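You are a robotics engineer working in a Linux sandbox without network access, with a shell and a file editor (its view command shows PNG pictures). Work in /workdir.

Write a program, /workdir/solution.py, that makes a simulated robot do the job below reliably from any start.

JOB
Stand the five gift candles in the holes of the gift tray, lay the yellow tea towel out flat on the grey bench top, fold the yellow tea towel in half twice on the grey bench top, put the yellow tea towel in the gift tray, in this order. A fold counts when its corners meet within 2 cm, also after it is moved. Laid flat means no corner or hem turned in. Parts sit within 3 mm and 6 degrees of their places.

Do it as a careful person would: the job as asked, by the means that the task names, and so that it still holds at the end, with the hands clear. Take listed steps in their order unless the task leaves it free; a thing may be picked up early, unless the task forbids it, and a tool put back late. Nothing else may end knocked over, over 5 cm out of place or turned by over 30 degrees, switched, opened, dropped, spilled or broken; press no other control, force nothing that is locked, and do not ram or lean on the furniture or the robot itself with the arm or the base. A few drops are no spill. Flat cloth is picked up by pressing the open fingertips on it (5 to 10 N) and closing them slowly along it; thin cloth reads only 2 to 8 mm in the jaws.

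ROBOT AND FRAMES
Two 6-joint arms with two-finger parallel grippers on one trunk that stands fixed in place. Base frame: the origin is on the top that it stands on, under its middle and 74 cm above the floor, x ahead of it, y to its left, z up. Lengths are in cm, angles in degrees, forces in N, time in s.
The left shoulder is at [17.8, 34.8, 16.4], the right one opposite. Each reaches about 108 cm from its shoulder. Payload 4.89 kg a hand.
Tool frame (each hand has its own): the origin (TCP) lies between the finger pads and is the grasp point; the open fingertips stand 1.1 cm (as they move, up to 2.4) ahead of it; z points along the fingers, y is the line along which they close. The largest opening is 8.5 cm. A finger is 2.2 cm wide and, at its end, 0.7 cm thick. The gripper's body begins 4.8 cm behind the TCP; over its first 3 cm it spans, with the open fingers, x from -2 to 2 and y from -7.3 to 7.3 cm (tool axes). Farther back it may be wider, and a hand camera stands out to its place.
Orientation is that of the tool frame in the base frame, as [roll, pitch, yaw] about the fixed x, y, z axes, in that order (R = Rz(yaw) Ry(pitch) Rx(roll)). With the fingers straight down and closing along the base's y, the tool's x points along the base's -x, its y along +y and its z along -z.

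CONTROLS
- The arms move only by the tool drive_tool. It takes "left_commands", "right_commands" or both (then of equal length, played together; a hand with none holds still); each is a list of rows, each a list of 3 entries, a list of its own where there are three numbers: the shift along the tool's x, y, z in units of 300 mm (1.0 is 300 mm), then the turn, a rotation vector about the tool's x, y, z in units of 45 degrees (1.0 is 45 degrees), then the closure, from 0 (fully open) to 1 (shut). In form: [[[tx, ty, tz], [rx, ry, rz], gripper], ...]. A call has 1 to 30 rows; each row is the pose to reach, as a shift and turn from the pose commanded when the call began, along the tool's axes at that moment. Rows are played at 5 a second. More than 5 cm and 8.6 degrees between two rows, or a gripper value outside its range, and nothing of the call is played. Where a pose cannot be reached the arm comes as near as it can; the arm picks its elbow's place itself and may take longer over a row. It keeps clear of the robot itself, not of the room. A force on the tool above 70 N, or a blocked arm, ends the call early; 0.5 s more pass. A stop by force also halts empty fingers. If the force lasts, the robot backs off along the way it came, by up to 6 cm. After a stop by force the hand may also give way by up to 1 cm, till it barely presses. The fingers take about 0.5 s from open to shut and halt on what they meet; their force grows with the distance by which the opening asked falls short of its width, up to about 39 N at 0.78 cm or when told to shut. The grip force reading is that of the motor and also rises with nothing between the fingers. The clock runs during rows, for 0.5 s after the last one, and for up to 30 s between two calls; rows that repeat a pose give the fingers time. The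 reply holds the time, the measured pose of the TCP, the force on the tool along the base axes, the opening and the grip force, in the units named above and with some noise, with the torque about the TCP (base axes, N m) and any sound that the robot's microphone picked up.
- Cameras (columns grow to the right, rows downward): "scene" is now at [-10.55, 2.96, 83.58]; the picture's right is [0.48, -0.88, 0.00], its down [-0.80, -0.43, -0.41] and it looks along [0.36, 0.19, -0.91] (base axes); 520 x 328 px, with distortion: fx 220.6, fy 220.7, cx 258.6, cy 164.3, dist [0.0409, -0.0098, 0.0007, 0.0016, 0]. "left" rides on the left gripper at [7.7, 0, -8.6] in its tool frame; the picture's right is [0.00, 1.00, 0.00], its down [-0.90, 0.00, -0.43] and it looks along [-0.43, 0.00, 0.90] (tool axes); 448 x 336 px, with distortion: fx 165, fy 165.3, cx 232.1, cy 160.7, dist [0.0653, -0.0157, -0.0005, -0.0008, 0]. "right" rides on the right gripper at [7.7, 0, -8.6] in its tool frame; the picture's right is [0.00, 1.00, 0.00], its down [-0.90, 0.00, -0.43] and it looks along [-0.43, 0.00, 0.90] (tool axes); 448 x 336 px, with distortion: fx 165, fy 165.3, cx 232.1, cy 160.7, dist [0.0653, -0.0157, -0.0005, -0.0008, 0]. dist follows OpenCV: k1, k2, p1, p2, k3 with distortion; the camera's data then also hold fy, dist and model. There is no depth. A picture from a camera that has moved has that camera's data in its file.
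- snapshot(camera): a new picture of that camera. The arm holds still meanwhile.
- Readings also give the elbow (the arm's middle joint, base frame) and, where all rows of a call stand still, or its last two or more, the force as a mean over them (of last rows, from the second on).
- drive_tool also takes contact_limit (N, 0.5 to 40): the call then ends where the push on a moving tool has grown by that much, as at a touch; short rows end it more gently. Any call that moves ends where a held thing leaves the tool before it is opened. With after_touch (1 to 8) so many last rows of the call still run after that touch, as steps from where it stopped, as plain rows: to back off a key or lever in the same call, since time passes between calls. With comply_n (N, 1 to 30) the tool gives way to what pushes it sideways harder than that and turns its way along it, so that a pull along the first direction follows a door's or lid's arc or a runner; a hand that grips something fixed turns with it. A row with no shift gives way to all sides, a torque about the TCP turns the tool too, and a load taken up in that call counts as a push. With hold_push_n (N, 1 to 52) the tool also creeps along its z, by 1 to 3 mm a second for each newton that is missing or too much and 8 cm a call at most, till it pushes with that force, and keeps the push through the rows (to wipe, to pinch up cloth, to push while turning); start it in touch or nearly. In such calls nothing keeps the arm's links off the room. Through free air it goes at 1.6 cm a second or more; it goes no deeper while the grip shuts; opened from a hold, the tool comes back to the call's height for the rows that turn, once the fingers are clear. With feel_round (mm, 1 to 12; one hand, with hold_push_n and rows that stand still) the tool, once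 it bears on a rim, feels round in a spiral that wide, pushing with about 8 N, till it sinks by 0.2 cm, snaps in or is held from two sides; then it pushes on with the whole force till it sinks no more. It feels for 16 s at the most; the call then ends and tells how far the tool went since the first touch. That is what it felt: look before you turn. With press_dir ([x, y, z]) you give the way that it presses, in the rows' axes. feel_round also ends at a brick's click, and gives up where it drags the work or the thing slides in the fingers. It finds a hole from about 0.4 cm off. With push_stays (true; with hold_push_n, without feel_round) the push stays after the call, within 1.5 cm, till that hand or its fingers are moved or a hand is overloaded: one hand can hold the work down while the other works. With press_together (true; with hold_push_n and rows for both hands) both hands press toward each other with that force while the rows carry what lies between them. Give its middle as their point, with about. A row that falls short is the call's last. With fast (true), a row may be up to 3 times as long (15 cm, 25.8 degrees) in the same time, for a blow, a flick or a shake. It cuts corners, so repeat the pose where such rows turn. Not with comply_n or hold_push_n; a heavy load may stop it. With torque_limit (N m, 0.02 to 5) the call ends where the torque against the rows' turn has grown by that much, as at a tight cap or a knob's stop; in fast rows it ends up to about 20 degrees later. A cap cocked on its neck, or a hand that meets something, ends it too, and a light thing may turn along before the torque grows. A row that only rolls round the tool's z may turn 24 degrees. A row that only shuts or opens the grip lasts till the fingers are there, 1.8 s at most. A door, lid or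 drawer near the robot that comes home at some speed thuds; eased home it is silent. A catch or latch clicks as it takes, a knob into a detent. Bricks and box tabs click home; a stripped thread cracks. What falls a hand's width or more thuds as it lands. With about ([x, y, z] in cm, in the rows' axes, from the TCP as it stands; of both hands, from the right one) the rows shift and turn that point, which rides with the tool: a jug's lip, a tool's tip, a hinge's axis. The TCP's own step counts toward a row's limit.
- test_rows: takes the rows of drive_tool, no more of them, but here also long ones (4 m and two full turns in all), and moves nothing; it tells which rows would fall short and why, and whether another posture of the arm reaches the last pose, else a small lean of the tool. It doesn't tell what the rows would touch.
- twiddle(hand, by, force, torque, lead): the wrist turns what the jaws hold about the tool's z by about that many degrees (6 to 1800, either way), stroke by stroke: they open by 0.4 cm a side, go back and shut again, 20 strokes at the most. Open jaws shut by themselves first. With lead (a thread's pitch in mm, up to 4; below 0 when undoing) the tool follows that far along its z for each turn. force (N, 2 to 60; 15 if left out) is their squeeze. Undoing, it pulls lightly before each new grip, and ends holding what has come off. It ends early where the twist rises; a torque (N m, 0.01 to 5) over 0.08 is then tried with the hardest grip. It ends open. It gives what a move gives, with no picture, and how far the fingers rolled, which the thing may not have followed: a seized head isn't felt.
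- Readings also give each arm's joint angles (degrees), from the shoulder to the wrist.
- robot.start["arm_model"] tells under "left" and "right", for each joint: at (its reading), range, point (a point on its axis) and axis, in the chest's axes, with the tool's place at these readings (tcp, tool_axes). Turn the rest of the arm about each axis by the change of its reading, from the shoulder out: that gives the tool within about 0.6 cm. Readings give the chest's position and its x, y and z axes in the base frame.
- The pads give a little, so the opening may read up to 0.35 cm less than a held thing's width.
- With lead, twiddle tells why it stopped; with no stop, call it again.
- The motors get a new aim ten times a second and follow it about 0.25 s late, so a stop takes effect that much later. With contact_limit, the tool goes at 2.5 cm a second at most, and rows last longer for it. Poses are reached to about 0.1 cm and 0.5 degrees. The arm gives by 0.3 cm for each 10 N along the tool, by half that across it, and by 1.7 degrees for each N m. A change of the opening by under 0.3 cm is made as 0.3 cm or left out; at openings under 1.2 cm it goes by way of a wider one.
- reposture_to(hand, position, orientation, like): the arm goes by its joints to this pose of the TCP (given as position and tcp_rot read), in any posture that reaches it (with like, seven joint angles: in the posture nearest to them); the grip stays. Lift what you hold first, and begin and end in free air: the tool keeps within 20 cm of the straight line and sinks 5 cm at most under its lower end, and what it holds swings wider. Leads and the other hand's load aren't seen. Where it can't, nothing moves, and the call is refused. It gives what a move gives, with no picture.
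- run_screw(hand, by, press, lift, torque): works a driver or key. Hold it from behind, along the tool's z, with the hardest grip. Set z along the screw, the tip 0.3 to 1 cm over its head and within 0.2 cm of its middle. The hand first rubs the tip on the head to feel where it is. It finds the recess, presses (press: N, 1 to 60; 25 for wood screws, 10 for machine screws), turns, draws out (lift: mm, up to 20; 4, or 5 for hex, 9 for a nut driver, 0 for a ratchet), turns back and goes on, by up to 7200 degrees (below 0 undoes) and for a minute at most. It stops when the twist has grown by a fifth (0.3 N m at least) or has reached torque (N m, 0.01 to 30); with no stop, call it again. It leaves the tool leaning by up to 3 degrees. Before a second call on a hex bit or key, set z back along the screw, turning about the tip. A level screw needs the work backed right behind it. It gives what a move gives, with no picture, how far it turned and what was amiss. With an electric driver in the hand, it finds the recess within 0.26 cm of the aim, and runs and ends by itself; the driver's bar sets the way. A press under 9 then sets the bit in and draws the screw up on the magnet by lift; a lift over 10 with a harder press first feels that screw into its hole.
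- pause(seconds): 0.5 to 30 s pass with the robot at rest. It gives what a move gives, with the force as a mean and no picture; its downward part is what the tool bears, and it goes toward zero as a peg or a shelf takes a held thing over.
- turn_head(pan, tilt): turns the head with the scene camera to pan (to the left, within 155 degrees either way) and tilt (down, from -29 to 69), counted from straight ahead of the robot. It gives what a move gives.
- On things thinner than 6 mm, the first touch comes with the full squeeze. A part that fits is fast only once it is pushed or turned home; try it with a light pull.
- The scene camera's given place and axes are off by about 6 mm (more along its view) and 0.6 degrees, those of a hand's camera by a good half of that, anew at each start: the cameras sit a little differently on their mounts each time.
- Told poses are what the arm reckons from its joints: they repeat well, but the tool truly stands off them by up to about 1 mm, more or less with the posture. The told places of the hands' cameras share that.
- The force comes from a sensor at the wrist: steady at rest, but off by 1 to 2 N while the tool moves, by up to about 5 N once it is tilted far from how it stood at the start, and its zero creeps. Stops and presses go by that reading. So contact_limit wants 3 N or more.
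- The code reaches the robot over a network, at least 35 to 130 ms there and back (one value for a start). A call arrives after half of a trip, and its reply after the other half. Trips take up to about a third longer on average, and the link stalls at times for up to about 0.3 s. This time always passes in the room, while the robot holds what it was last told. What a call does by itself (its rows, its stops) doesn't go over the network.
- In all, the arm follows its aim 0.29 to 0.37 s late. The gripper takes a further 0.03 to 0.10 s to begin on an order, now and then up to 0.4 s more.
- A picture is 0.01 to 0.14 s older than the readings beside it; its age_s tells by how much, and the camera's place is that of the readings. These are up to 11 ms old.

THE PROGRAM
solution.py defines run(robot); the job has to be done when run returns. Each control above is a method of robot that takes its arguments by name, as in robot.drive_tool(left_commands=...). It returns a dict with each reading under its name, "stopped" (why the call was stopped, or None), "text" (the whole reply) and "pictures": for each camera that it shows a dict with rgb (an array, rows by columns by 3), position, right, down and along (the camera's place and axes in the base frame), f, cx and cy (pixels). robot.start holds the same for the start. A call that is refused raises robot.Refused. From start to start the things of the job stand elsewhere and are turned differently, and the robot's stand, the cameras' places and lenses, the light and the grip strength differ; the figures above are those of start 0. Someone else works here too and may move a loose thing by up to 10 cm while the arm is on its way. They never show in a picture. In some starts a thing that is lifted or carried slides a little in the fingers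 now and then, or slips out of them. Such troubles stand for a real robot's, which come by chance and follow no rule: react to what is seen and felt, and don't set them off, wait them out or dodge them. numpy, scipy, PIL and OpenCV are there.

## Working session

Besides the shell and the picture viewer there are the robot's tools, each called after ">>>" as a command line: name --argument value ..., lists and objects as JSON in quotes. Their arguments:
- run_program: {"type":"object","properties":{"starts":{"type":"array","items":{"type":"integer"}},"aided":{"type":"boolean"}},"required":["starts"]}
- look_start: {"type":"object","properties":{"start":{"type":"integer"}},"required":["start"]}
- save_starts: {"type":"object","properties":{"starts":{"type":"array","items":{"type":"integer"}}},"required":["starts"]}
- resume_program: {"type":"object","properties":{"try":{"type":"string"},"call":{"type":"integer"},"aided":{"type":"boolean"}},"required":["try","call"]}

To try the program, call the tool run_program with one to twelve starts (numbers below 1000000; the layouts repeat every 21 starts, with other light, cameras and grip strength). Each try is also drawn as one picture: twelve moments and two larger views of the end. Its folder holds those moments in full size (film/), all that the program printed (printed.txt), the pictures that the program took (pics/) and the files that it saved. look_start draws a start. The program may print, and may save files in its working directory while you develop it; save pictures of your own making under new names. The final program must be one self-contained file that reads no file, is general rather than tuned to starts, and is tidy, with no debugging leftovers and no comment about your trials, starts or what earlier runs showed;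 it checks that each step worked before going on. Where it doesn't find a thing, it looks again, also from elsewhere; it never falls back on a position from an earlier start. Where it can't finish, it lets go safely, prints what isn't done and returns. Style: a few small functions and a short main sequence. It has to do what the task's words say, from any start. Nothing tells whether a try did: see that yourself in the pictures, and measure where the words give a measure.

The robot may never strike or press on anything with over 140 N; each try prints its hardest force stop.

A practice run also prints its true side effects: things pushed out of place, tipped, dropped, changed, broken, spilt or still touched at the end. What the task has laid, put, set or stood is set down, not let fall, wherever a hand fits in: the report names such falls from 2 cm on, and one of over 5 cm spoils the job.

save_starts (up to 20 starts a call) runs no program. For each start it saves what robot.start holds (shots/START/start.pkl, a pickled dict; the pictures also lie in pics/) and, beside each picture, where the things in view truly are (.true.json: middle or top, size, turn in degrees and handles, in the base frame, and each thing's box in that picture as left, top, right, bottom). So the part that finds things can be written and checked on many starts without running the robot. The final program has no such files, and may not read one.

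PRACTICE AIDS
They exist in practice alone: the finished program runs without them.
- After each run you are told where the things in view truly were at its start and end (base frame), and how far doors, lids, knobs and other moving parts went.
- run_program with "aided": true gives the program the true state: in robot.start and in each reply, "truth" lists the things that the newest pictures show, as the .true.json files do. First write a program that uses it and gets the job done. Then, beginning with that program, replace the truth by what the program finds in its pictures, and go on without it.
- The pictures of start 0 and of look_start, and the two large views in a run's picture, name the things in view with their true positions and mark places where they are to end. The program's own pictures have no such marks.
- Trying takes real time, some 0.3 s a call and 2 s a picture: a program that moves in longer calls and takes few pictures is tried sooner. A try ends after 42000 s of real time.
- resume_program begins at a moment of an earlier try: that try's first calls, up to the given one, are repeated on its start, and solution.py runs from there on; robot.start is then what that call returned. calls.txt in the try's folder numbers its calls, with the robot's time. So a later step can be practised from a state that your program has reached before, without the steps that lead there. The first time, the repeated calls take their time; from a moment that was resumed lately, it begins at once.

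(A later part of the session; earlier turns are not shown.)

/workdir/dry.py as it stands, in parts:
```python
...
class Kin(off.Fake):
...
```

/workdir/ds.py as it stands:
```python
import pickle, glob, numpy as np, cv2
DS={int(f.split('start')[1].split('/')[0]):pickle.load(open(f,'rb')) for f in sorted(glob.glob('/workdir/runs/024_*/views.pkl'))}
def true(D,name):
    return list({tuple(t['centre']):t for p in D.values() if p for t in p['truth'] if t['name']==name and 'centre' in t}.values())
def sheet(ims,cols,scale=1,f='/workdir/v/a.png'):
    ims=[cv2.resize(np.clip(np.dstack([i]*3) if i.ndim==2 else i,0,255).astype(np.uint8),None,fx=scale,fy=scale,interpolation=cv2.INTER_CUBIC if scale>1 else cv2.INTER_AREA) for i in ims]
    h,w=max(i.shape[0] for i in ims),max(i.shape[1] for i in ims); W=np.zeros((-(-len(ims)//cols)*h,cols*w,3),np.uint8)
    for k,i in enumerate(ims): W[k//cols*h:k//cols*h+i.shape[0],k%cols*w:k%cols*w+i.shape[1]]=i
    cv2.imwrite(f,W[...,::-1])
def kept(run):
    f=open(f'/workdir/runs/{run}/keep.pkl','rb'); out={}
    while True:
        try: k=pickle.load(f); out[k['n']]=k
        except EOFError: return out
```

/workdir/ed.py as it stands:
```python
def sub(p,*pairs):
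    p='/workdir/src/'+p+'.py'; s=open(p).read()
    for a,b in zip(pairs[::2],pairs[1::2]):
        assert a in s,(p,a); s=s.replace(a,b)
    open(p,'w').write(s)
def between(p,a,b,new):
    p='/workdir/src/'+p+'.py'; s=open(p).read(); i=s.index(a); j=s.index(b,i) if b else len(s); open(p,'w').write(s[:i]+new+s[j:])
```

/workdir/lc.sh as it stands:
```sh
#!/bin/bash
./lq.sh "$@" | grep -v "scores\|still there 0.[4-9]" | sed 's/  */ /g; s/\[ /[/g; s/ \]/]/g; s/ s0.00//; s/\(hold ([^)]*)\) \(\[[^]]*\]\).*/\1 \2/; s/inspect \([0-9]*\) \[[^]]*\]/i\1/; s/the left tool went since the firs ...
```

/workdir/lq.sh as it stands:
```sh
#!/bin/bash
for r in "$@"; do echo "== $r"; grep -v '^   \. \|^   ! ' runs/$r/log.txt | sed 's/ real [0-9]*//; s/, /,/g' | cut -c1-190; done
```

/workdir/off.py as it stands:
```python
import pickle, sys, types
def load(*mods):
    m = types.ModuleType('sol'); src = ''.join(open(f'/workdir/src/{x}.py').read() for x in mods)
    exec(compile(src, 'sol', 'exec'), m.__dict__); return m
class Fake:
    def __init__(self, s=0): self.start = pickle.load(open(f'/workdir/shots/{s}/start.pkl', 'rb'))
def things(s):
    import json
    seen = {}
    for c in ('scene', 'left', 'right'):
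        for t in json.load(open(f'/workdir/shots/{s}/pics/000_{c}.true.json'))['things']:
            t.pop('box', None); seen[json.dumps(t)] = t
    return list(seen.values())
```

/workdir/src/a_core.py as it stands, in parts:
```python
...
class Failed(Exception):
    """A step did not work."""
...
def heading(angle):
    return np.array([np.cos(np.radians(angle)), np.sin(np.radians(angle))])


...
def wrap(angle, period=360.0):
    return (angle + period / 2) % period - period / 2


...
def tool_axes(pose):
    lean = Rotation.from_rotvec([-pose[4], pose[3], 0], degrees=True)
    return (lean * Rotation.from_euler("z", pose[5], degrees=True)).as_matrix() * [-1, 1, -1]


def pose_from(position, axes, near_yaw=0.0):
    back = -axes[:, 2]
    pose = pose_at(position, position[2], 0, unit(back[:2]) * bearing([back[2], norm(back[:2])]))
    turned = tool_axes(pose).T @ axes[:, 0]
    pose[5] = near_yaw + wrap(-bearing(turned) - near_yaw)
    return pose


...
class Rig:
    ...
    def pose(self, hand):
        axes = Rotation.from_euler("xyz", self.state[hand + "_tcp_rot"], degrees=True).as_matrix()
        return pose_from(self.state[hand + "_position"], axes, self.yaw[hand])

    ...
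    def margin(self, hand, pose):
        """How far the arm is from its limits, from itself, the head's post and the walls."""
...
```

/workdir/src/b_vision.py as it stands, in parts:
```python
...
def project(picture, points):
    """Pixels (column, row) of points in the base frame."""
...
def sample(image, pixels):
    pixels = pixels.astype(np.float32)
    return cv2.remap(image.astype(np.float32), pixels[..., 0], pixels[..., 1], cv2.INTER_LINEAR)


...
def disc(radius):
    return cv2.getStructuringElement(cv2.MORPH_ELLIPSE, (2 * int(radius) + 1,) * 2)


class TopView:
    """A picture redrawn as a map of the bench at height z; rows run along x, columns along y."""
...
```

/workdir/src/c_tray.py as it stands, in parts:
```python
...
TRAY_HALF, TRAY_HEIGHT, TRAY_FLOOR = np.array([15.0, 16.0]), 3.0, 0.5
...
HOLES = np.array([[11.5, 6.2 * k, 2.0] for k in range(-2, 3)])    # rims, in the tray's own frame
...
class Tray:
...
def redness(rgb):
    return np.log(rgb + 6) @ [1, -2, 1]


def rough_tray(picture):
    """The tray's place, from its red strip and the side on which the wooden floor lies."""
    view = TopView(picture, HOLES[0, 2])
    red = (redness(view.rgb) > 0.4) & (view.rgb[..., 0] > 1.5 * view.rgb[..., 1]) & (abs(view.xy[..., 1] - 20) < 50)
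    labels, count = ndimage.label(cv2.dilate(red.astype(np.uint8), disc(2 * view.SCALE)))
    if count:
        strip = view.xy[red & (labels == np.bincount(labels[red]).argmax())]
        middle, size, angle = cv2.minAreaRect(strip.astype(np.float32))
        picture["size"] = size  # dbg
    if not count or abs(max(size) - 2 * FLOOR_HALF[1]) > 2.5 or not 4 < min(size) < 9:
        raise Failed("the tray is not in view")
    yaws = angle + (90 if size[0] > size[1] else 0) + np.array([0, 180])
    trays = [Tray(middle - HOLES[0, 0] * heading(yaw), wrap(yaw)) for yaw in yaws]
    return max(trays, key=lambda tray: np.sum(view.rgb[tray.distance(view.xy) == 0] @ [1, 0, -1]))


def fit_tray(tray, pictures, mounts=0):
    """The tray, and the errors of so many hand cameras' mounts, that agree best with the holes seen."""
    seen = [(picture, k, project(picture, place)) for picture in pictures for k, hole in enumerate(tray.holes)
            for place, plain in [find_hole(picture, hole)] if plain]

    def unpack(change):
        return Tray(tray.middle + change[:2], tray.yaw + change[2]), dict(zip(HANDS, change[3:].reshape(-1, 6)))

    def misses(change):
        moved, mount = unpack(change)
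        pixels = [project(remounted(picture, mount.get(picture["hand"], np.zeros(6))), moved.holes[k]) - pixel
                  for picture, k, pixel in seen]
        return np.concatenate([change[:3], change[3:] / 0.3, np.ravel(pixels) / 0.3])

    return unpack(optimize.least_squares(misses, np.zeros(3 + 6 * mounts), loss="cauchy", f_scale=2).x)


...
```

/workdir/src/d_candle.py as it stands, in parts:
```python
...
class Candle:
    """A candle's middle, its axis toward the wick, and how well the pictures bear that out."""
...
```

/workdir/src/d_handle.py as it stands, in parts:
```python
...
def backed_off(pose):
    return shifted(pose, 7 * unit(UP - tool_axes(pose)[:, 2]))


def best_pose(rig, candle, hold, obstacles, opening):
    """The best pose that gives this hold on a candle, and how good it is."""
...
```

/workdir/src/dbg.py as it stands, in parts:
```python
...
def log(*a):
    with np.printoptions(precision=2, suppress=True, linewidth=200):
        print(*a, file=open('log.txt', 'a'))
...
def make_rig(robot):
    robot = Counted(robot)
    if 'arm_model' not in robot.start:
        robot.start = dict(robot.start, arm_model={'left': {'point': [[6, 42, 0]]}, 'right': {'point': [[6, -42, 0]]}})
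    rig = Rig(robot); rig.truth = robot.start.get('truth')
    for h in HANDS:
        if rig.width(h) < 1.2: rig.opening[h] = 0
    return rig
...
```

>>> run_program --starts '[24,27,30,31]' --aided true

```text
start 24: the program ran to its end; ended at 487 s after 205 calls; force stops 0; side effects: none; picture: runs/029_start24/film.png
truly, at the start (base frame, cm): gift tray middle [29.6, 10.3, 1.5], turned 60.0 degrees; gift candle middle [50.9, 46.9, 3.5], turned 97.0 degrees; gift candle middle [44.4, 37.1, 1.9], turned 2.0 degrees; gift candle middle [37.7, 53.0, 1.9], turned 4.0 degrees; gift candle middle [32.2, 36.6, 1.9], turned -173.0 degrees; gift candle middle [17.4, 30.1, 1.9], turned 87.0 degrees; yellow tea towel middle [35.6, -19.3, 2.1], its own corners [[24.1, -24.8, 0.1], [31.1, -18.0, 0.1], [35.5, -11.6, 4.8], [52.5, -25.8, 0.2]], 24% lying open; grey bench top top [15.7, -10.4, 0.0], turned -90.0 degrees; gift tray top [28.2, 7.7, 0.5], turned 60.0 degrees; tealight pack middle [49.2, -46.8, 1.0], turned 93.0 degrees; birthday candle pack middle [41.4, -46.8, 0.9], turned 93.0 degrees; matchbox middle [33.8, -46.8, 0.8], turned 93.0 degrees; green mailer right inner wall middle [39.5, -58.6, 0.2], turned to 0.0 degrees (shut 90.0, open 0.0); green mailer right front ear middle [48.6, -66.7, 0.2], turned to -0.0 degrees (shut 90.0, open 0.0); green mailer right wall top middle [39.5, -62.1, 0.2], turned to 0.0 degrees (shut 90.0, open 0.0)
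truly, at the end (base frame, cm): gift tray middle [29.6, 10.2, 1.5], turned 59.0 degrees; gift candle middle [40.9, 16.8, 3.1], turned 110.0 degrees; gift candle middle [35.5, 20.0, 3.1], turned -77.0 degrees; gift candle middle [30.3, 23.4, 3.1], turned -128.0 degrees; gift candle middle [46.1, 13.6, 3.1], turned 96.0 degrees; gift candle middle [25.0, 26.5, 3.1], turned -131.0 degrees; yellow tea towel middle [35.6, -19.3, 2.1], its own corners [[24.1, -24.8, 0.1], [31.1, -18.0, 0.1], [35.5, -11.6, 5.1], [52.5, -25.8, 0.2]], 24% lying open; grey bench top top [15.7, -10.4, 0.0], turned -90.0 degrees; gift tray top [28.1, 7.8, 0.5], turned 59.0 degrees; tealight pack middle [49.2, -46.8, 1.0], turned 93.0 degrees; birthday candle pack middle [41.4, -46.8, 0.9], turned 93.0 degrees; green mailer right inner wall middle [39.5, -58.6, 0.2], turned to 0.0 degrees (shut 90.0, open 0.0); green mailer right wall top middle [39.5, -62.1, 0.2], turned to 0.0 degrees (shut 90.0, open 0.0); matchbox middle [33.8, -46.8, 0.8], turned 93.0 degrees; green mailer right front ear middle [48.6, -66.7, 0.2], turned to -0.0 degrees (shut 90.0, open 0.0); green mailer right outer wall middle [39.5, -65.7, 0.2], turned to -0.0 degrees (shut 90.0, open 0.0)
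truly, parts that move: green mailer right inner wall turns from 90 (shut) to 0 (open) degrees: 0 at the start, 0 to 0 on the way, 0 at the end; green mailer right front ear turns from 90 (shut) to 0 (open) degrees: -0 at the start, -0 to -0 on the way, -0 at the end; green mailer right wall top turns from 90 (shut) to 0 (open) degrees: 0 at the start, 0 to 0 on the way, 0 at the end; green mailer right outer wall turns from 90 (shut) to 0 (open) degrees: -0 at the start, -0 to -0 on the way, -0 at the end; green mailer front wall turns from 90 (shut) to 0 (open) degrees: 0 at the start, 0 to 0 on the way, 0 at the end

start 27: the program ran to its end; ended at 609 s after 257 calls; force stops 0; side effects: none; picture: runs/029_start27/film.png
truly, at the start (base frame, cm): gift tray middle [37.3, 15.5, 1.5], turned 95.0 degrees; gift candle middle [42.9, 35.3, 1.9], turned 177.0 degrees; gift candle middle [42.4, 51.8, 1.9], turned -179.0 degrees; gift candle middle [51.2, 36.0, 1.9], turned 3.0 degrees; gift candle middle [30.2, 35.4, 1.9], turned -180.0 degrees; gift candle middle [23.5, 50.9, 1.9], turned -178.0 degrees; yellow tea towel middle [29.6, -11.5, 2.3], its own corners [[20.3, -20.0, 0.1], [23.5, -11.5, 0.1], [22.3, -5.9, 0.1], [47.2, -12.1, 0.1]], 23% lying open; grey bench top top [15.7, -10.4, 0.0], turned -90.0 degrees; gift tray top [37.6, 12.6, 0.5], turned 95.0 degrees; tealight pack middle [49.2, -46.8, 1.0], turned 93.0 degrees; birthday candle pack middle [41.4, -46.8, 0.9], turned 93.0 degrees; green t-shirt middle [15.7, 69.3, 3.6], its own corners (two of the hem, then the upper outer ends) [[23.6, 69.0, 0.3], [16.1, 67.1, 0.2], [13.8, 79.3, 0.1], [21.6, 62.2, 0.3]], the middle of its top edge [6.3, 74.6, 0.2], 18% lying open
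truly, at the end (base frame, cm): gift tray middle [37.9, 15.4, 1.5], turned 94.0 degrees; gift candle middle [37.1, 26.9, 3.1], turned 97.0 degrees; gift candle middle [43.2, 27.3, 3.1], turned -31.0 degrees; gift candle middle [30.9, 26.5, 3.1], turned 164.0 degrees; gift candle middle [49.5, 27.8, 3.1], turned 176.0 degrees; gift candle middle [24.7, 25.9, 3.1], turned 142.0 degrees; yellow tea towel middle [29.6, -11.5, 2.3], its own corners [[20.3, -20.0, 0.1], [23.5, -11.5, 0.1], [22.4, -6.4, 0.1], [47.2, -12.1, 0.1]], 23% lying open; grey bench top top [15.7, -10.4, 0.0], turned -90.0 degrees; gift tray top [38.1, 12.5, 0.5], turned 94.0 degrees; tealight pack middle [49.2, -46.8, 1.0], turned 93.0 degrees; birthday candle pack middle [41.4, -46.8, 0.9], turned 93.0 degrees; green mailer right inner wall middle [39.5, -58.6, 0.2], turned to 0.0 degrees (shut 90.0, open 0.0); green mailer right wall top middle [39.5, -62.1, 0.2], turned to 0.0 degrees (shut 90.0, open 0.0); matchbox middle [33.8, -46.8, 0.8], turned 93.0 degrees; green mailer right front ear middle [48.6, -66.7, 0.2], turned to -0.0 degrees (shut 90.0, open 0.0); green mailer right outer wall middle [39.5, -65.7, 0.2], turned to -0.0 degrees (shut 90.0, open 0.0)
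truly, parts that move: green mailer right inner wall turns from 90 (shut) to 0 (open) degrees: 0 at the start, 0 to 0 on the way, 0 at the end; green mailer right wall top turns from 90 (shut) to 0 (open) degrees: 0 at the start, 0 to 0 on the way, 0 at the end; green mailer right front ear turns from 90 (shut) to 0 (open) degrees: -0 at the start, -0 to -0 on the way, -0 at the end; green mailer right outer wall turns from 90 (shut) to 0 (open) degrees: -0 at the start, -0 to -0 on the way, -0 at the end; green mailer right lid wing turns from 90 (shut) to 0 (open) degrees: 0 at the start, 0 to 0 on the way, 0 at the end; green mailer back wall turns from 90 (shut) to 0 (open) degrees: -0 at the start, -0 to -0 on the way, -0 at the end

start 30: the program ran to its end; ended at 501 s after 202 calls; force stops 0; side effects: none; picture: runs/029_start30/film.png
truly, at the start (base frame, cm): gift tray middle [33.4, 17.9, 1.5], turned 13.0 degrees; gift candle middle [38.5, 52.5, 1.9], turned 4.0 degrees; gift candle middle [41.4, 38.8, 3.1], turned 169.0 degrees; gift candle middle [28.2, 37.3, 1.9], turned -177.0 degrees; gift candle middle [30.1, 46.8, 3.5], turned 93.0 degrees; yellow tea towel middle [33.7, -16.8, 2.0], its own corners [[23.5, -23.9, 0.1], [28.8, -15.7, 0.1], [29.3, -8.9, 0.8], [51.0, -20.7, 0.1]], 23% lying open; grey bench top top [15.7, -10.4, 0.0], turned -90.0 degrees; gift tray top [30.6, 17.2, 0.5], turned 13.0 degrees; candle board middle [35.5, 44.2, 0.5], turned 90.0 degrees; tealight pack middle [49.2, -46.8, 1.0], turned 93.0 degrees; birthday candle pack middle [41.4, -46.8, 0.9], turned 93.0 degrees
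truly, at the end (base frame, cm): gift tray middle [33.2, 17.4, 1.5], turned 12.0 degrees; gift candle middle [44.5, 19.7, 3.1], turned -103.0 degrees; gift candle middle [45.8, 13.6, 3.1], turned 79.0 degrees; gift candle middle [41.9, 31.8, 3.1], turned 143.0 degrees; gift candle middle [43.3, 25.8, 3.1], turned 79.0 degrees; gift candle middle [47.0, 7.6, 3.1], turned -131.0 degrees; yellow tea towel middle [33.7, -16.8, 2.0], its own corners [[23.5, -23.9, 0.1], [28.8, -15.7, 0.1], [29.3, -8.9, 0.8], [51.0, -20.7, 0.1]], 23% lying open; grey bench top top [15.7, -10.4, 0.0], turned -90.0 degrees; gift tray top [30.4, 16.8, 0.5], turned 12.0 degrees; tealight pack middle [49.2, -46.8, 1.0], turned 93.0 degrees; birthday candle pack middle [41.4, -46.8, 0.9], turned 93.0 degrees; green mailer right inner wall middle [39.5, -58.6, 0.2], turned to 0.0 degrees (shut 90.0, open 0.0); green mailer right wall top middle [39.5, -62.1, 0.2], turned to 0.0 degrees (shut 90.0, open 0.0); matchbox middle [33.8, -46.8, 0.8], turned 93.0 degrees; green mailer right front ear middle [48.6, -66.7, 0.2], turned to -0.0 degrees (shut 90.0, open 0.0); green mailer right outer wall middle [39.5, -65.7, 0.2], turned to -0.0 degrees (shut 90.0, open 0.0)
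truly, parts that move: green mailer right inner wall turns from 90 (shut) to 0 (open) degrees: 0 at the start, 0 to 0 on the way, 0 at the end; green mailer right wall top turns from 90 (shut) to 0 (open) degrees: 0 at the start, 0 to 0 on the way, 0 at the end; green mailer right front ear turns from 90 (shut) to 0 (open) degrees: -0 at the start, -0 to -0 on the way, -0 at the end; green mailer right outer wall turns from 90 (shut) to 0 (open) degrees: -0 at the start, -0 to -0 on the way, -0 at the end; green mailer right back ear turns from 90 (shut) to 0 (open) degrees: 0 at the start, 0 to 0 on the way, 0 at the end

start 31: the program ran to its end; ended at 903 s after 399 calls; force stops 0; side effects: none; picture: runs/029_start31/film.png
truly, at the start (base frame, cm): gift tray middle [26.8, 16.3, 1.5], turned 12.0 degrees; gift candle middle [48.6, 44.0, 3.5], turned 86.0 degrees; gift candle middle [41.8, 52.4, 1.9], turned -7.0 degrees; gift candle middle [37.2, 38.1, 3.0], turned -165.0 degrees; gift candle middle [17.5, 56.4, 1.9], turned -115.0 degrees; yellow tea towel middle [40.4, -10.0, 2.1], its own corners [[28.6, -13.4, 0.1], [36.1, -7.0, 0.1], [37.3, -2.3, 0.1], [55.2, -20.2, 0.1]], 25% lying open; grey bench top top [15.7, -10.4, 0.0], turned -90.0 degrees; gift tray top [23.9, 15.7, 0.5], turned 12.0 degrees; candle board middle [35.0, 44.9, 0.5], turned 86.0 degrees
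truly, at the end (base frame, cm): gift tray middle [26.8, 16.2, 1.5], turned 12.0 degrees; gift candle middle [36.9, 24.7, 3.1], turned 56.0 degrees; gift candle middle [40.5, 6.3, 3.1], turned 138.0 degrees; gift candle middle [39.3, 12.5, 3.1], turned -171.0 degrees; gift candle middle [17.5, 56.4, 1.9], turned -115.0 degrees; yellow tea towel middle [40.4, -10.0, 2.1], its own corners [[28.6, -13.4, 0.1], [36.1, -7.0, 0.1], [37.2, -2.3, 0.1], [55.2, -20.2, 0.1]], 25% lying open; grey bench top top [15.7, -10.4, 0.0], turned -90.0 degrees; gift tray top [24.0, 15.6, 0.5], turned 12.0 degrees; green t-shirt middle [15.7, 69.3, 3.6], its own corners (two of the hem, then the upper outer ends) [[23.6, 69.0, 0.3], [16.1, 67.1, 0.2], [13.8, 79.3, 0.1], [21.6, 62.2, 0.3]], the middle of its top edge [6.3, 74.6, 0.2], 18% lying open; tealight pack middle [49.2, -46.8, 1.0], turned 93.0 degrees; birthday candle pack middle [41.4, -46.8, 0.9], turned 93.0 degrees; green mailer right inner wall middle [39.5, -58.6, 0.2], turned to 0.0 degrees (shut 90.0, open 0.0); green mailer right wall top middle [39.5, -62.1, 0.2], turned to 0.0 degrees (shut 90.0, open 0.0); matchbox middle [33.8, -46.8, 0.8], turned 93.0 degrees; candle board middle [35.0, 44.9, 0.5], turned 86.0 degrees; green mailer right front ear middle [48.6, -66.7, 0.2], turned to -0.0 degrees (shut 90.0, open 0.0)
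truly, parts that move: green mailer right inner wall turns from 90 (shut) to 0 (open) degrees: 0 at the start, 0 to 0 on the way, 0 at the end; green mailer front wall turns from 90 (shut) to 0 (open) degrees: 0 at the start, 0 to 0 on the way, 0 at the end; green mailer lid turns from 90 (shut) to 0 (open) degrees: -0 at the start, -0 to -0 on the way, -0 at the end; green mailer right lid wing turns from 90 (shut) to 0 (open) degrees: 0 at the start, 0 to 0 on the way, 0 at the end; green mailer right front ear turns from 90 (shut) to 0 (open) degrees: -0 at the start, -0 to -0 on the way, -0 at the end; green mailer right outer wall turns from 90 (shut) to 0 (open) degrees: -0 at the start, -0 to -0 on the way, -0 at the end; green mailer right wall top turns from 90 (shut) to 0 (open) degrees: 0 at the start, 0 to 0 on the way, 0 at the end
```

```bash
cd /workdir; ./lc.sh 029_start{24,27,30,31}
```

```text
== 029_start24
# survey 27 51.7 [29.63 10.26] 60.3 [0 0 0 0 0] i33 0:0 s0.86 [0.12 -0.12 -0.12] 0:0 s0.76 hold (0,1.5) [50.84 46.78 3.66] goal [40.71 17.18 3.1] [-0. -0. 45.] held 40 [0.07 0.06 -0.15] 0:0 OFFSET (0.4,0) above 1.83 [-0.1 0.1 1.2] !!  [-0.49,-0.11,-1.71] !! stopped in row 5 (left hand): it sank and bears again,or is held from two sides; the commanded pose is now the measured one felt 0.13 stopped in row 5 (left hand): it sank and bears again,or is held from two sides; the commanded pose is now the measured one
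# survey 53 115.3 [29.66 10.31] 60.4 [0 1 0 0 0] i59 90:90 s0.85 [0.04 -0.07 -0.13] 90:90 s0.82 hold (-53,1.5) [37.72 52.93 2.04] goal [29.94 23.37 3.1] [-37.48 -37.48 45.] held 66 [0.11 -0.01 -0.05] 0:0 above -0.07 [-0.1 1.8 2.4]
# survey 78 174.7 [29.66 10.34] 60.4 [0 1 0 1 0] i84 90:90 s0.85 [0.13 -0.03 -0.06] 90:90 s0.76 hold (53,1.5) [44.31 37.07 2.01] goal [35.33 20.34 3.1] [26.5 45.9 60.] held 91 [0.02 0.03 -0.2] 0:0 OFFSET (0,-0.4) above 1.78 [3.1 0.7 1.7] !!  [0.06,0.35,-1.7] !! stopped in row 5 (left hand): it sank and bears again,or is held from two sides; the commanded pose is now the measured one felt 0.06 stopped in row 5 (left hand): it sank and bears again,or is held from two sides; the commanded pose is now the measured one
# survey 104 238.9 [29.7 10.3] 60.4 [0 1 1 1 0] i110 90:90 s0.87 [0.05 -0.08 -0.07] 90:90 s0.79 hold (-45,1.5) [32.18 36.52 1.99] goal [46.16 14.18 3.1] [11.65 -43.47 105.] held 117 [-0.09 0. -0.24] 0:1 above 1.8 [-1.5 -1.8 2.8] !!  [-0.11,-0.62,0.0] felt 0.19 None
# survey 130 316.5 [29.6 10.27] 58.7 [1 1 1 1 0] i136 90:90 s0.76 [0.11 -0.05 -0.03] 90:90 s0.79 hold (135,1.4) [17.31 30.05 1.98] goal [25.1 11.79 2.4] [-45. -0. -180.] held 144 [0.1 0.03 0.02] 90:90 OFFSET (1.5,1.5) above 0.07 [1.2 2.8 1.1]
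# survey 157 381.5 [29.7 10.25] 59.0 [1 1 1 1 0] i163 20:90 s0.53 [-0.02 0.06 0.1] 90:90 s0.75 hold (-45,1.5) [26.47 13.86 2.3] goal [31.21 7.76 3.1] [-43.47 11.65 -15.] held 170 [-0.11 -0.01 0.07] 0:1 OFFSET (1.5,1.5) above 0.0 [1.5 2.9 -0.2]
# survey 182 438.6 [29.52 10.26] 58.6 [1 1 1 1 0] i188 27:0 s0.65 [0.13 -0. -0.07] 0:0 s0.61 hold (15,1.5) [32.51 9.3 3.22] still there 0.21 goal [24.93 26.54 3.1] [15. -0. 0.] held 195 [0.08 0.01 -0.14] 0:0 above 0.11 [-0.4 -0.5 1.6]FAILED the tray can't be found
== 029_start27
# survey 27 55.7 [37.38 15.47] 95.5 [0 0 0 0 0] i33 90:90 s0.86 [0.06 -0.15 -0.06] 90:90 s0.81 hold (-90,0) [42.88 35.15 1.98] goal [40.66 12.58 2.4] [0. 0. 0.] held 40 [-0.03 -0.01 -0.04] 90:90 OFFSET (0.4,0) above 0.05 [0.1 -0.5 1.2]
# survey 52 113.0 [37.37 15.49] 95.4 [0 0 0 0 0] i58 90:90 s0.84 [-0.04 -0.11 -0.04] 90:90 s0.82 hold (53,1.5) [51.25 35.89 1.92] goal [30.11 26.35 3.1] [26.5 -45.9 -60.] held 65 [0.11 0.02 -0.14] 0:1 above 0.08 [1.1 0. 6.]
# survey 77 173.7 [37.39 15.49] 95.5 [0 0 0 1 0] i83 90:90 s0.87 [-0.01 -0.1 -0.01] 90:90 s0.83 hold (-53,1.5) [42.41 51.7 1.9] goal [42.46 27.53 3.1] [-13.72 51.19 -75.] held 90 [0.03 -0.04 -0.08] 0:0 OFFSET (0,-0.4) above 1.7 [-2.2 1.3 -0.9] !!  [-0.16,0.34,-1.7] !! stopped in row 5 (left hand): it sank and bears again,or is held from two sides; the commanded pose is now the measured one felt -0.05 stopped in row 5 (left hand): it sank and bears again,or is held from two sides; the commanded pose is now the measured one
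# survey 103 241.9 [37.43 15.48] 95.6 [0 1 0 1 0] i109 90:90 s0.88 [-0.05 -0.12 -0.04] 90:90 s0.82 hold (45,1.5) [30.26 35.28 1.91]TROUBLE the way to the candle is blocked
# survey 122 286.0 [37.39 15.49] 95.5 [0 1 0 1 0] i128 90:90 s0.87 [-0.01 -0.11 -0.05] 90:90 s0.82 hold (-45,1.5) [30.23 35.29 1.94]TROUBLE the way to the candle is blocked
# survey 141 329.4 [37.38 15.46] 95.5 [0 1 0 1 0] i147 90:90 s0.57 [-0.02 -0.1 0.1] 90:90 s0.69 hold (-45,1.5) [40.98 12.5 2.3] goal [36.29 26.9 3.1] [0. 45. -90.] held 154 [-0.1 0.01 0.11] 0:0 above 0.0 [-2.2 1.9 -0.7]
# survey 166 388.7 [37.41 15.47] 95.4 [0 1 1 1 0] i172 90:90 s0.88 [-0.03 -0.09 -0.07] 90:90 s0.82 hold (53,1.5) [30.26 35.31 1.95] goal [48.67 28.09 3.1] [37.48 -37.48 -45.] held 179 [0.11 -0.04 -0.13] 0:1 OFFSET (1.5,1.5) above 2.68 [0.7 0.9 4.5] goal [48.66 27.95 3.1] [37.48 -37.48 -45.] held 186 [0.11 -0.07 -0.11] 0:1 OFFSET (1.5,1.5) above 2.65 [0.9 1. 5.4] goal [40.64 12.57 3.1] [51.19 -13.72 -15.] held 193 [0.15 -0.01 -0.15] 0:0 above 0.17 [-0.5 1.6 5.6]
# survey 205 471.8 [37.44 15.5] 95.5 [0 1 1 1 0] i211 28:0 s0.65 [0.14 -0.07 -0.13] 0:0 s0.54 hold (0,1.5) [40.63 12.43 3.28] still there 0.33 goal [48.68 28.13 3.1] [-0. -0. 0.] held 218 [0.05 0.01 -0.15] 0:0 above 1.77 [0.6 0.5 -0.1] !!  [0.07,0.04,-1.6] !! stopped in row 5 (left hand): it sank and bears again,or is held from two sides; the commanded pose is now the measured one felt 0.16 stopped in row 5 (left hand): it sank and bears again,or is held from two sides; the commanded pose is now the measured one
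# survey 231 529.3 [37.55 15.56] 95.4 [1 1 1 1 0] i237 90:90 s0.85 [-0.01 -0.01 -0.07] 90:90 s0.83 hold (-53,1.5) [23.54 50.89 1.96] goal [24.11 25.84 3.1] [-26.5 -45.9 60.] held 244 [-0.01 -0. -0.09] 0:1 above 1.59 [2. -2.1 1.3] !!  [0.61,-0.03,-0.02] felt -0.01 None
# survey 257 608.8 [37.84 15.14] 94.2 [1 1 1 1 1]
== 029_start30
# survey 27 54.0 [33.43 17.8] 13.1 [0 0 0 0 0] i33 0:0 s0.80 [-0.04 -0.17 -0.06] 0:0 s0.81 hold (0,1.5) [30.16 46.63 3.54] goal [43.23 26.44 3.1] [-0. -0. -0.] held 40 [-0.01 -0.08 -0.02] 0:0 OFFSET (0.4,0) above 1.75 [-0.2 0.2 1.] !!  [-0.3,0.02,-1.71] !! stopped in row 5 (left hand): it sank and bears again,or is held from two sides; the commanded pose is now the measured one felt 0.03 stopped in row 5 (left hand): it sank and bears again,or is held from two sides; the commanded pose is now the measured one
# survey 53 114.5 [33.5 17.83] 12.8 [0 0 0 1 0] i59 45:46 s0.75 [-0. -0.08 0.01] 44:46 s0.70 hold (0,1.5) [41.5 38.72 3.09] goal [46.09 14.33 3.1] [-0. -0. -0.] held 66 [-0.01 -0.11 -0.11] 0:1 above 0.07 [0.3 1.2 1.1]
# survey 78 172.4 [33.49 17.76] 13.0 [0 1 0 1 0] i84 90:90 s0.89 [-0.06 -0.09 -0.05] 90:90 s0.83 hold (-53,1.5) [38.57 52.41 1.92] goal [44.69 20.35 3.1] [-51.19 -13.72 15.] held 91 [0.01 -0.11 -0.01] 0:1 OFFSET (0,-0.4) above 1.63 [2.1 -2.1 1.2] !!  [0.0,0.33,-1.68] !! stopped in row 5 (left hand): it sank and bears again,or is held from two sides; the commanded pose is now the measured one felt -0.07 stopped in row 5 (left hand): it sank and bears again,or is held from two sides; the commanded pose is now the measured one
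# survey 104 237.8 [33.56 17.8] 12.9 [0 1 1 1 0] i110 90:90 s0.86 [-0.02 -0.09 -0.15] 90:90 s0.84 hold (53,1.5) [28.28 37.21 2.03] goal [42. 32.45 3.1] [26.5 45.9 60.] held 117 [0.02 0. -0.2] 0:0 above 1.62 [-0.5 2.6 -0.4] !!  [-0.09,-0.62,0.0] felt 0.09 None
# survey 132 317.1 [33.24 17.23] 12.0 [0 1 1 1 1] i138 90:90 s0.69 [-0.07 -0.12 0.01] 90:90 s0.82 hold (-53,1.5) [22.86 53.08 1.86] goal [47.06 7.48 3.1] [-37.48 -37.48 45.] held 145 [-0.02 0.04 -0.02] 0:0 OFFSET (1.5,1.5) above 2.45 [2.5 -2.7 1.9] !!  [0.58,-0.07,0.0] felt 2.44 None goal [47.06 7.54 3.1] [-37.48 -37.48 45.] held 155 [-0.03 0.02 0.01] 0:0 OFFSET (1.5,1.5) above 2.45 [2.7 -2.8 1.4] !!  [0.61,-0.07,0.01] felt 2.43 None goal [27.44 12.63 3.1] [-53. 0. 0.] held 165 [0.03 -0.07 -0.43] 0:7 above 0.43 [2.7 -1.2 1.5]
# survey 177 444.7 [33.2 17.19] 12.3 [0 1 1 1 1] i183 28:0 s0.73 [0.11 -0.09 -0.23] 0:0 s0.61 hold (0,1.5) [28.2 12.61 3.36] goal [47.07 7.53 3.1] [-0. -0. -45.] held 190 [-0.02 -0.04 -0.23] 0:0 above 0.26 [0.7 1.6 1.7]
# survey 202 500.5 [32.92 17.38] 11.6 [1 1 1 1 1]
== 029_start31
# survey 27 52.2 [26.76 16.31] 11.7 [0 0 0 0 0] i33 0:0 s0.86 [0.01 -0.14 0.06] 0:0 s0.73 hold (0,1.5) [48.56 43.86 3.45] still there 0.37 goal [36.76 24.71 3.1] [-0. -0. -0.] held 40 [0.05 -0.03 0.11] 0:0 OFFSET (0.4,0) above 1.61 [-0.2 -0.1 0.7] !!  [-0.35,0.14,-1.71] !! stopped in row 5 (left hand): it sank and bears again,or is held from two sides; the commanded pose is now the measured one felt -0.09 stopped in row 5 (left hand): it sank and bears again,or is held from two sides; the commanded pose is now the measured one
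# survey 53 108.7 [26.8 16.38] 11.6 [0 0 0 1 0] i59 0:0 s0.88 [-0.01 -0.19 -0.12] 0:0 s0.70 hold (15,1.5) [30.16 42.01 3.6] goal [39.31 12.63 3.1] [15. -0. -0.] held 66 [0.14 -0.04 -0.52] 0:1 above 0.9 [0.7 0.1 1.]
# survey 78 159.5 [26.85 16.37] 11.6 [0 1 0 1 0] i84 53:53 s0.75 [-0.01 -0.04 -0.03] 51:53 s0.66 hold (30,1.5) [37.22 38.06 3.02] goal [38.12 18.67 3.1] [28.98 7.76 15.] held 91 [0.07 -0.04 -0.09] 0:3 OFFSET (0,-0.4) above 1.85 [0.6 -0.4 0.4] !!  [-0.2,0.23,-1.7] !! stopped in row 5 (left hand): it sank and bears again,or is held from two sides; the commanded pose is now the measured one felt 0.15 stopped in row 5 (left hand): it sank and bears again,or is held from two sides; the commanded pose is now the measured one
# survey 104 219.2 [26.76 16.17] 11.5 [0 1 1 1 0] i110 90:90 s0.85 [-0.01 -0.11 0.08] 90:90 s0.84 hold (-90,0) [41.78 52.29 1.82] goal [26.92 15.59 2.4] [0. 0. -0.] held 117 [0.13 0.05 -0.43] 90:92 above 0.48 [0.5 0.1 0.2]
# survey 129 271.2 [26.74 16.22] 11.4 [0 1 1 1 0] i135 90:90 s0.91 [-0.03 -0.16 0.06] 90:90 s0.82 hold None [17.5 56.24 1.84] None
# survey 143 300.9 [26.78 16.2] 11.5 [0 1 1 1 0] i149 90:90 s0.54 [-0.05 -0.15 0.08] 90:90 s0.73 hold (-45,1.5) [27.11 15.45 2.3]TROUBLE the way to the candle is blocked
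# survey 162 339.8 [26.78 16.17] 11.5 [0 1 1 1 0] i168 90:90 s0.90 [-0.05 -0.17 0.06] 90:90 s0.81 hold None [17.52 56.23 1.83] None !! left hand out of reach,approached as far as the arm can: row 18 (row 18: the arm would meet the robot's body; short by 0.3 cm and 0.0 degrees)
# survey 180 387.4 [26.77 16.17] 11.4 [0 1 1 1 0] i186 90:90 s0.86 [0.02 -0.14 0.07] 90:90 s0.81 hold None [17.45 56.26 1.84] None !! left hand out of reach,approached as far as the arm can: row 18 (row 18: the arm would meet the robot's body; short by 0.3 cm and 0.0 degrees)
# survey 198 434.8 [26.75 16.17] 11.5 [0 1 1 1 0] i204 0:90 s0.49 [-0.04 -0.14 0.09] 90:90 s0.73 hold (-53,1.5) [27.1 15.46 2.3] goal [35.55 30.61 3.1] [26.5 45.9 -120.] held 211 [0.12 0. -0.21] 0:4 OFFSET (1.5,1.5) above 2.61 [0.1 -2.2 -0.8] goal [35.57 30.63 3.1] [26.5 45.9 -120.] held 218 [0.14 0.05 -0.19] 0:4 OFFSET (1.5,1.5) above 2.59 [-0.1 -2.4 -0.8] !!  [-0.42,-0.08,-0.79] !! stopped in row 5 (left hand): it sank and bears again,or is held from two sides; the commanded pose is now the measured one felt 1.8 stopped in row 5 (left hand): it sank and bears again,or is held from two sides; the commanded pose is now the measured one goal [26.97 15.61 3.1] [13.72 51.19 -105.] held 226 [0.11 0.03 -0.13] 0:3 above 0.11 [-0.4 -2.2 -0.8]
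# survey 238 532.2 [26.82 16.22] 11.3 [0 1 1 1 0] i244 90:90 s0.84 [0.01 -0.15 0.09] 90:90 s0.83 hold None [17.45 56.25 1.82] None !! left hand out of reach,approached as far as the arm can: row 18 (row 18: the arm would meet the robot's body; short by 0.3 cm and 0.0 degrees)
# survey 256 579.7 [26.8 16.25] 11.3 [0 1 1 1 0] i262 40:0 s0.50 [-0.06 -0.07 -0.05] 0:0 s0.66 hold (-15,1.5) [26.98 15.23 3.12] goal [40.51 6.34 3.1] [-12.99 7.5 -30.] held 269 [0.1 0.03 -0.04] 0:0 above 0.02 [-0.5 -0.4 0.3]
# survey 283 638.2 [26.99 16.29] 11.9 [1 1 1 1 0] i289 90:0 s0.37 [24.66 -5.22 11.18] 90:0 s0.33TROUBLE the candle is not where it seemed to be
# survey 299 670.4 [27.08 16.04] 12.3 [1 1 1 1 0] i305 90:0 s0.51 [24.69 -4.73 11.3] 90:0 s0.33TROUBLE the candle is not where it seemed to be
# survey 317 705.8 [26.89 16.19] 11.6 [1 1 1 1 0] i323 90:0 s0.37 [24.75 -4.95 11.17] 90:0 s0.33TROUBLE the candle is not where it seemed to be
# survey 333 738.3 [26.91 16.13] 11.6 [1 1 1 1 0] i339 90:90 s0.86 [0.01 -0.14 0.11] 90:90 s0.83 hold None [17.44 56.26 1.8] None !! left hand out of reach,approached as far as the arm can: row 17 (row 17: the arm would meet the robot's body; short by 0.3 cm and 0.0 degrees)
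# survey 353 788.8 [26.92 16.24] 11.6 [1 1 1 1 0] i359 90:0 s0.57 [-0.59 0.3 -0.84] 90:0 s0.65 hold None [41.39 6.6 3.61] None
# survey 369 821.5 [27.05 16.12] 12.1 [1 1 1 1 0] i375 90:90 s0.59 [-0.05 -0.16 0.08] 90:90 s0.83 hold None [17.51 56.24 1.8] None !! left hand out of reach,approached as far as the arm can: row 19 (row 19: the arm would meet the robot's body; short by 0.4 cm and 0.0 degrees)
# survey 389 871.6 [26.79 16.3] 11.2 [1 1 1 1 0] i395 90:90 s0.61 [-0.01 -0.16 0.11] 90:90 s0.84 hold None [17.47 56.24 1.8] None !! left hand out of reach,approached as far as the arm can: row 18 (row 18: the arm would meet the robot's body; short by 0.4 cm and 0.0 degrees)FAILED not all candles stand in their holes
```

```bash
cd /workdir && cat > /tmp/s7.py <<'E'
import sys,glob,os,re; sys.path.insert(0,'/workdir'); os.chdir('/tmp')
from ds import *
from dry import *
from numpy.linalg import norm
import off
np.set_printoptions(precision=1,suppress=True,linewidth=200)
m=off.load('a_core','dbg','b_vision','c_tray','d_candle','d_handle'); m.log=print
for r in ('029_start27','029_start31','028_start24'):
    L=open(f'/workdir/runs/{r}/log.txt').read().split('\n'); K=kept(r)
    for i,l in enumerate(L):
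        if 'is blocked' in l:
            mv=[x for x in L[:i] if x.startswith('   . ')]; print([x for x in L[:i] if 'hold' in x][-1]); print(mv[-2]); print(mv[-1])
            g=re.match(r'   \. (\d+) t=(\S+) (\w+) \[(.*?)\]',mv[-1]); pose=np.array(g[4].split(),float); n=int(g[1]); k=K[max(j for j in K if j<n-8)]
            for t in k['truth']:
                if t['name']=='gift candle' and t['tilt']<5 and norm(t['centre']-pose[:3])<18: print('   top in tool frame',(np.array(t['centre'])+2.6*m.UP-pose[:3])@m.tool_axes(pose),'wick',(np.array(t['centre'])+3.7*m.UP-pose[:3])@m.tool_axes(pose))
rig=m.make_rig(Kin())
c=m.Candle(np.array([17.47,56.25,1.82]),np.r_[m.heading(155),0])
for op in 6.2,5.2:
  for hold in m.HOLDS:
    e,p=m.best_pose(rig,c,hold,[],op)
    if p is not None: print(op,hold,round(e,1),p,rig.margin('left',p),rig.margin('left',m.backed_off(p)))
fs=sorted(glob.glob('/workdir/runs/029_start24/pics/*.png'))[-3:]+sorted(glob.glob('/workdir/runs/029_start30/pics/*.png'))[-4:-1]
sheet([cv2.imread(f)[:220,:,::-1] for f in fs],3,1.2)
E
python3 /tmp/s7.py
```

```text
  hold (45, 1.5) [30.26 35.28  1.91] [ 30.27  33.07   2.62   0.24 -45.    90.34]
   . 110 t=263.1 left [ 30.26  30.5    9.02  -0.1  -45.    90.18] F [1.3, -1.2, 3.8] w 6.23 0.1
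   . 112 t=267.1 left [ 30.27  32.97   2.86  -0.18 -44.8   90.08] F [0.9, -0.5, 5.3] w 6.23 0.5
   top in tool frame [  2.  -12.1  -5.9] wick [  1.2 -12.1  -6.7]
   top in tool frame [ 2.7  0.2 -6.6] wick [ 1.9  0.2 -7.4]
  hold (-45, 1.5) [30.23 35.29  1.94] [ 30.27  33.09   2.65   0.9  -44.99 -88.9 ]
   . 129 t=306.9 left [ 30.29  30.39   9.1    1.18 -45.08 -88.5 ] F [1.5, -0.4, 3.7] w 6.23 0.1
   . 131 t=310.9 left [ 30.35  32.99   2.9    0.89 -44.89 -88.96] F [1.4, -0.4, 4.7] w 6.23 0.0
   top in tool frame [-2.1 11.9 -6.1] wick [-1.4 11.9 -6.9]
   top in tool frame [-2.7 -0.4 -6.6] wick [-1.9 -0.4 -7.4]
  hold (-45, 1.5) [27.11 15.45  2.3 ] [29.32 15.48  3.01 45.    0.49  0.63]
   . 150 t=320.1 left [31.93 15.49  9.53 44.9   0.53  0.98] F [1.1, -0.7, 0.3] w 6.21 0.1
   . 152 t=324.0 left [29.53 15.53  3.47 44.8   0.14  0.48] F [1.0, -0.9, -0.1] w 6.21 0.1
   top in tool frame [-3.7  9.1 -6.7] wick [-2.9  9.1 -7.5]
   top in tool frame [-4.5  2.9 -7.6] wick [-3.7  2.9 -8.3]
   top in tool frame [-5.3 -3.1 -8.5] wick [-4.6 -3.1 -9.2]
  hold (135, -1.4) [17.33 30.05  1.87] [19.43 29.93  2.57 44.93 -2.59 -3.3 ]
   . 52 t=118.4 left [22.11 29.79  9.09 45.02 -2.71 -3.34] F [-0.2, -1.1, 3.9] w 6.24 0.0
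   . 54 t=121.8 left [20.03 29.92  4.08 44.92 -2.67 -3.4 ] F [-0.2, -1.1, 4.0] w 6.24 0.0
```

View /workdir/v/a.png

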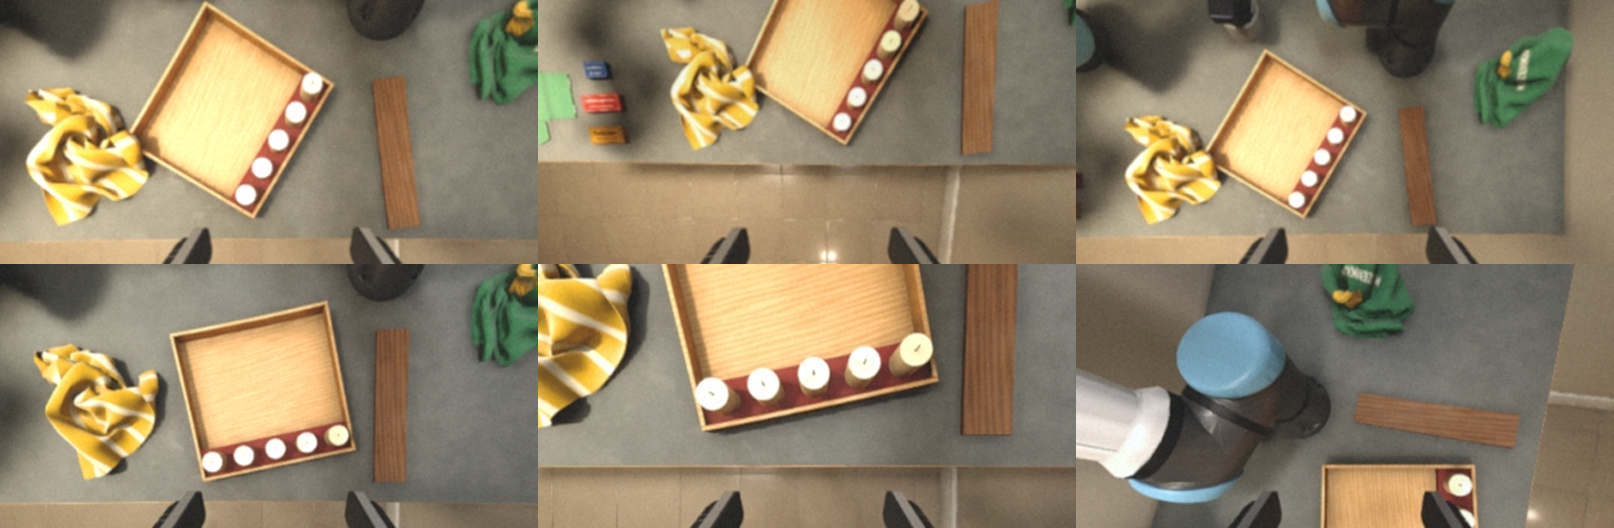

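```bash
cd /workdir && python3 - <<'E'
from ed import *
between('c_tray','def rough_tray','def fit_tray','''def outline_contrast(picture, tray, band):
    """How much more like wood the picture is just inside the tray's outline than just outside it."""
    normals = np.repeat([[1, 0], [-1, 0], [0, 1], [0, -1]], 25, axis=0)
    edge = TRAY_HALF * (normals + normals[:, ::-1] * np.tile(np.linspace(-0.96, 0.96, 25), 4)[:, None])
    eye = (picture["position"][:2] - tray.middle) @ tray.axes[:2, :2]
    heights = TRAY_HEIGHT * (np.sum((eye - edge) * normals, 1) < 0)
    points = tray.points([np.c_[edge + more * normals, heights] for more in (-band, band)])
    inside, outside = np.log(sample(picture["rgb"], project(picture, points)) + 6) @ [2, 0, -1]
    return np.tanh(inside - outside).mean()


def find_tray(picture):
    """The tray: roughly from its red strip, then from its outline."""
    view = TopView(picture, HOLES[0, 2])
    red = (redness(view.rgb) > 0.4) & (view.rgb[..., 0] > 1.5 * view.rgb[..., 1]) & (abs(view.xy[..., 1] - 20) < 50)
    labels, count = ndimage.label(cv2.dilate(red.astype(np.uint8), disc(3 * view.SCALE)))
    if not count:
        raise Failed("the tray is not in view")
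    middle, size, angle = cv2.minAreaRect(view.xy[red & (labels == np.bincount(labels[red]).argmax())].astype(np.float32))
    yaws = angle + (90 if size[0] > size[1] else 0) + np.array([0, 180])
    trays = [Tray(middle - HOLES[0, 0] * heading(yaw), wrap(yaw)) for yaw in yaws]
    picture = dict(picture, rgb=picture["rgb"].astype(np.float32))
    for step in (1, 0.3, 0.1, 0.03):
        trays = [max((Tray(tray.middle + step * np.array(change[:2]), tray.yaw + 2 * step * change[2]) for tray in trays
                      for change in itertools.product(range(-3, 4), repeat=3)),
                     key=lambda tray: outline_contrast(picture, tray, max(step, 0.3)))]
    log("  contrast", round(outline_contrast(picture, trays[0], 0.3), 2))  # dbg
    if outline_contrast(picture, trays[0], 0.3) < 0.35:
        raise Failed("the tray is not in view")
    return trays[0]


''')
sub('b_vision','image.astype(np.float32), pixels','np.asarray(image, np.float32), pixels')
E
cat > /tmp/s8.py <<'E'
import sys,glob,os,re,time; sys.path.insert(0,'/workdir'); os.chdir('/tmp')
from ds import *
from dry import *
from numpy.linalg import norm
import off
np.set_printoptions(precision=2,suppress=True,linewidth=200)
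m=off.load('a_core','dbg','b_vision','c_tray','d_candle','d_handle'); C=[]; m.log=lambda *a:C.append(a[1])
for r in ('028_start22','029_start24','029_start27','029_start30','029_start31','026_start26','026_start34'):
    E=[];C[:]=[]; t0=time.time()
    for k in kept(r).values():
        p=k['pictures'][0]
        if p['position'][2]<40: continue
        t=[t for t in k['truth'] if t['name']=='gift tray' and 'centre' in t][0]; f=m.find_tray(p); E.append([*(f.middle-t['centre'][:2]),m.wrap(f.yaw-t['yaw'])])
    print(r,len(E),np.mean(E,0),np.std(E,0),min(C),max(C),round((time.time()-t0)/len(E),1))
rig=m.make_rig(Kin())
for mid,b in (([17.47,56.25,1.9],155),([17.35,30.1,1.9],177),([17.3,51.8,1.9],117)):
  c=m.Candle(np.array(mid),np.r_[m.heading(b),0]); level=np.cross(c.axis,m.UP); print(mid)
  for h in (53,70,90,105,115,125,135,145):
    row=[]
    for sgn in 1,-1:
      for roll in (-30,-20,-10,0,10,20,30):
        across=m.Rotation.from_rotvec(c.axis*roll,degrees=True).apply(level)*sgn; along=-m.heading(h*sgn)@[c.axis,np.cross(across,c.axis)]
        pose=m.pose_from(c.middle-along,np.array([np.cross(across,along),across,along]).T,60); row.append(min(rig.margin('left',pose),rig.margin('left',m.backed_off(pose))))
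    print(h,np.round(row,1))
E
python3 /tmp/s8.py
```

```text
028_start22 6 [0.12 0.03 0.34] [0.02 0.03 0.07] 0.67 0.71 0.3
029_start24 7 [0.13 0.06 0.29] [0.04 0.03 0.31] 0.5 0.51 0.3
029_start27 10 [0.07 0.1  0.14] [0.03 0.02 0.05] 0.39 0.45 0.3
029_start30 7 [ 0.11 -0.13  0.  ] [0.05 0.07 0.06] 0.47 0.66 0.3Traceback (most recent call last):
  File "/tmp/s8.py", line 13, in <module>
    t=[t for t in k['truth'] if t['name']=='gift tray' and 'centre' in t][0]; f=m.find_tray(p); E.append([*(f.middle-t['centre'][:2]),m.wrap(f.yaw-t['yaw'])])
                                                                                ~~~~~~~~~~~^^^
  File "sol", line 430, in find_tray
sol.Failed: the tray is not in view
```

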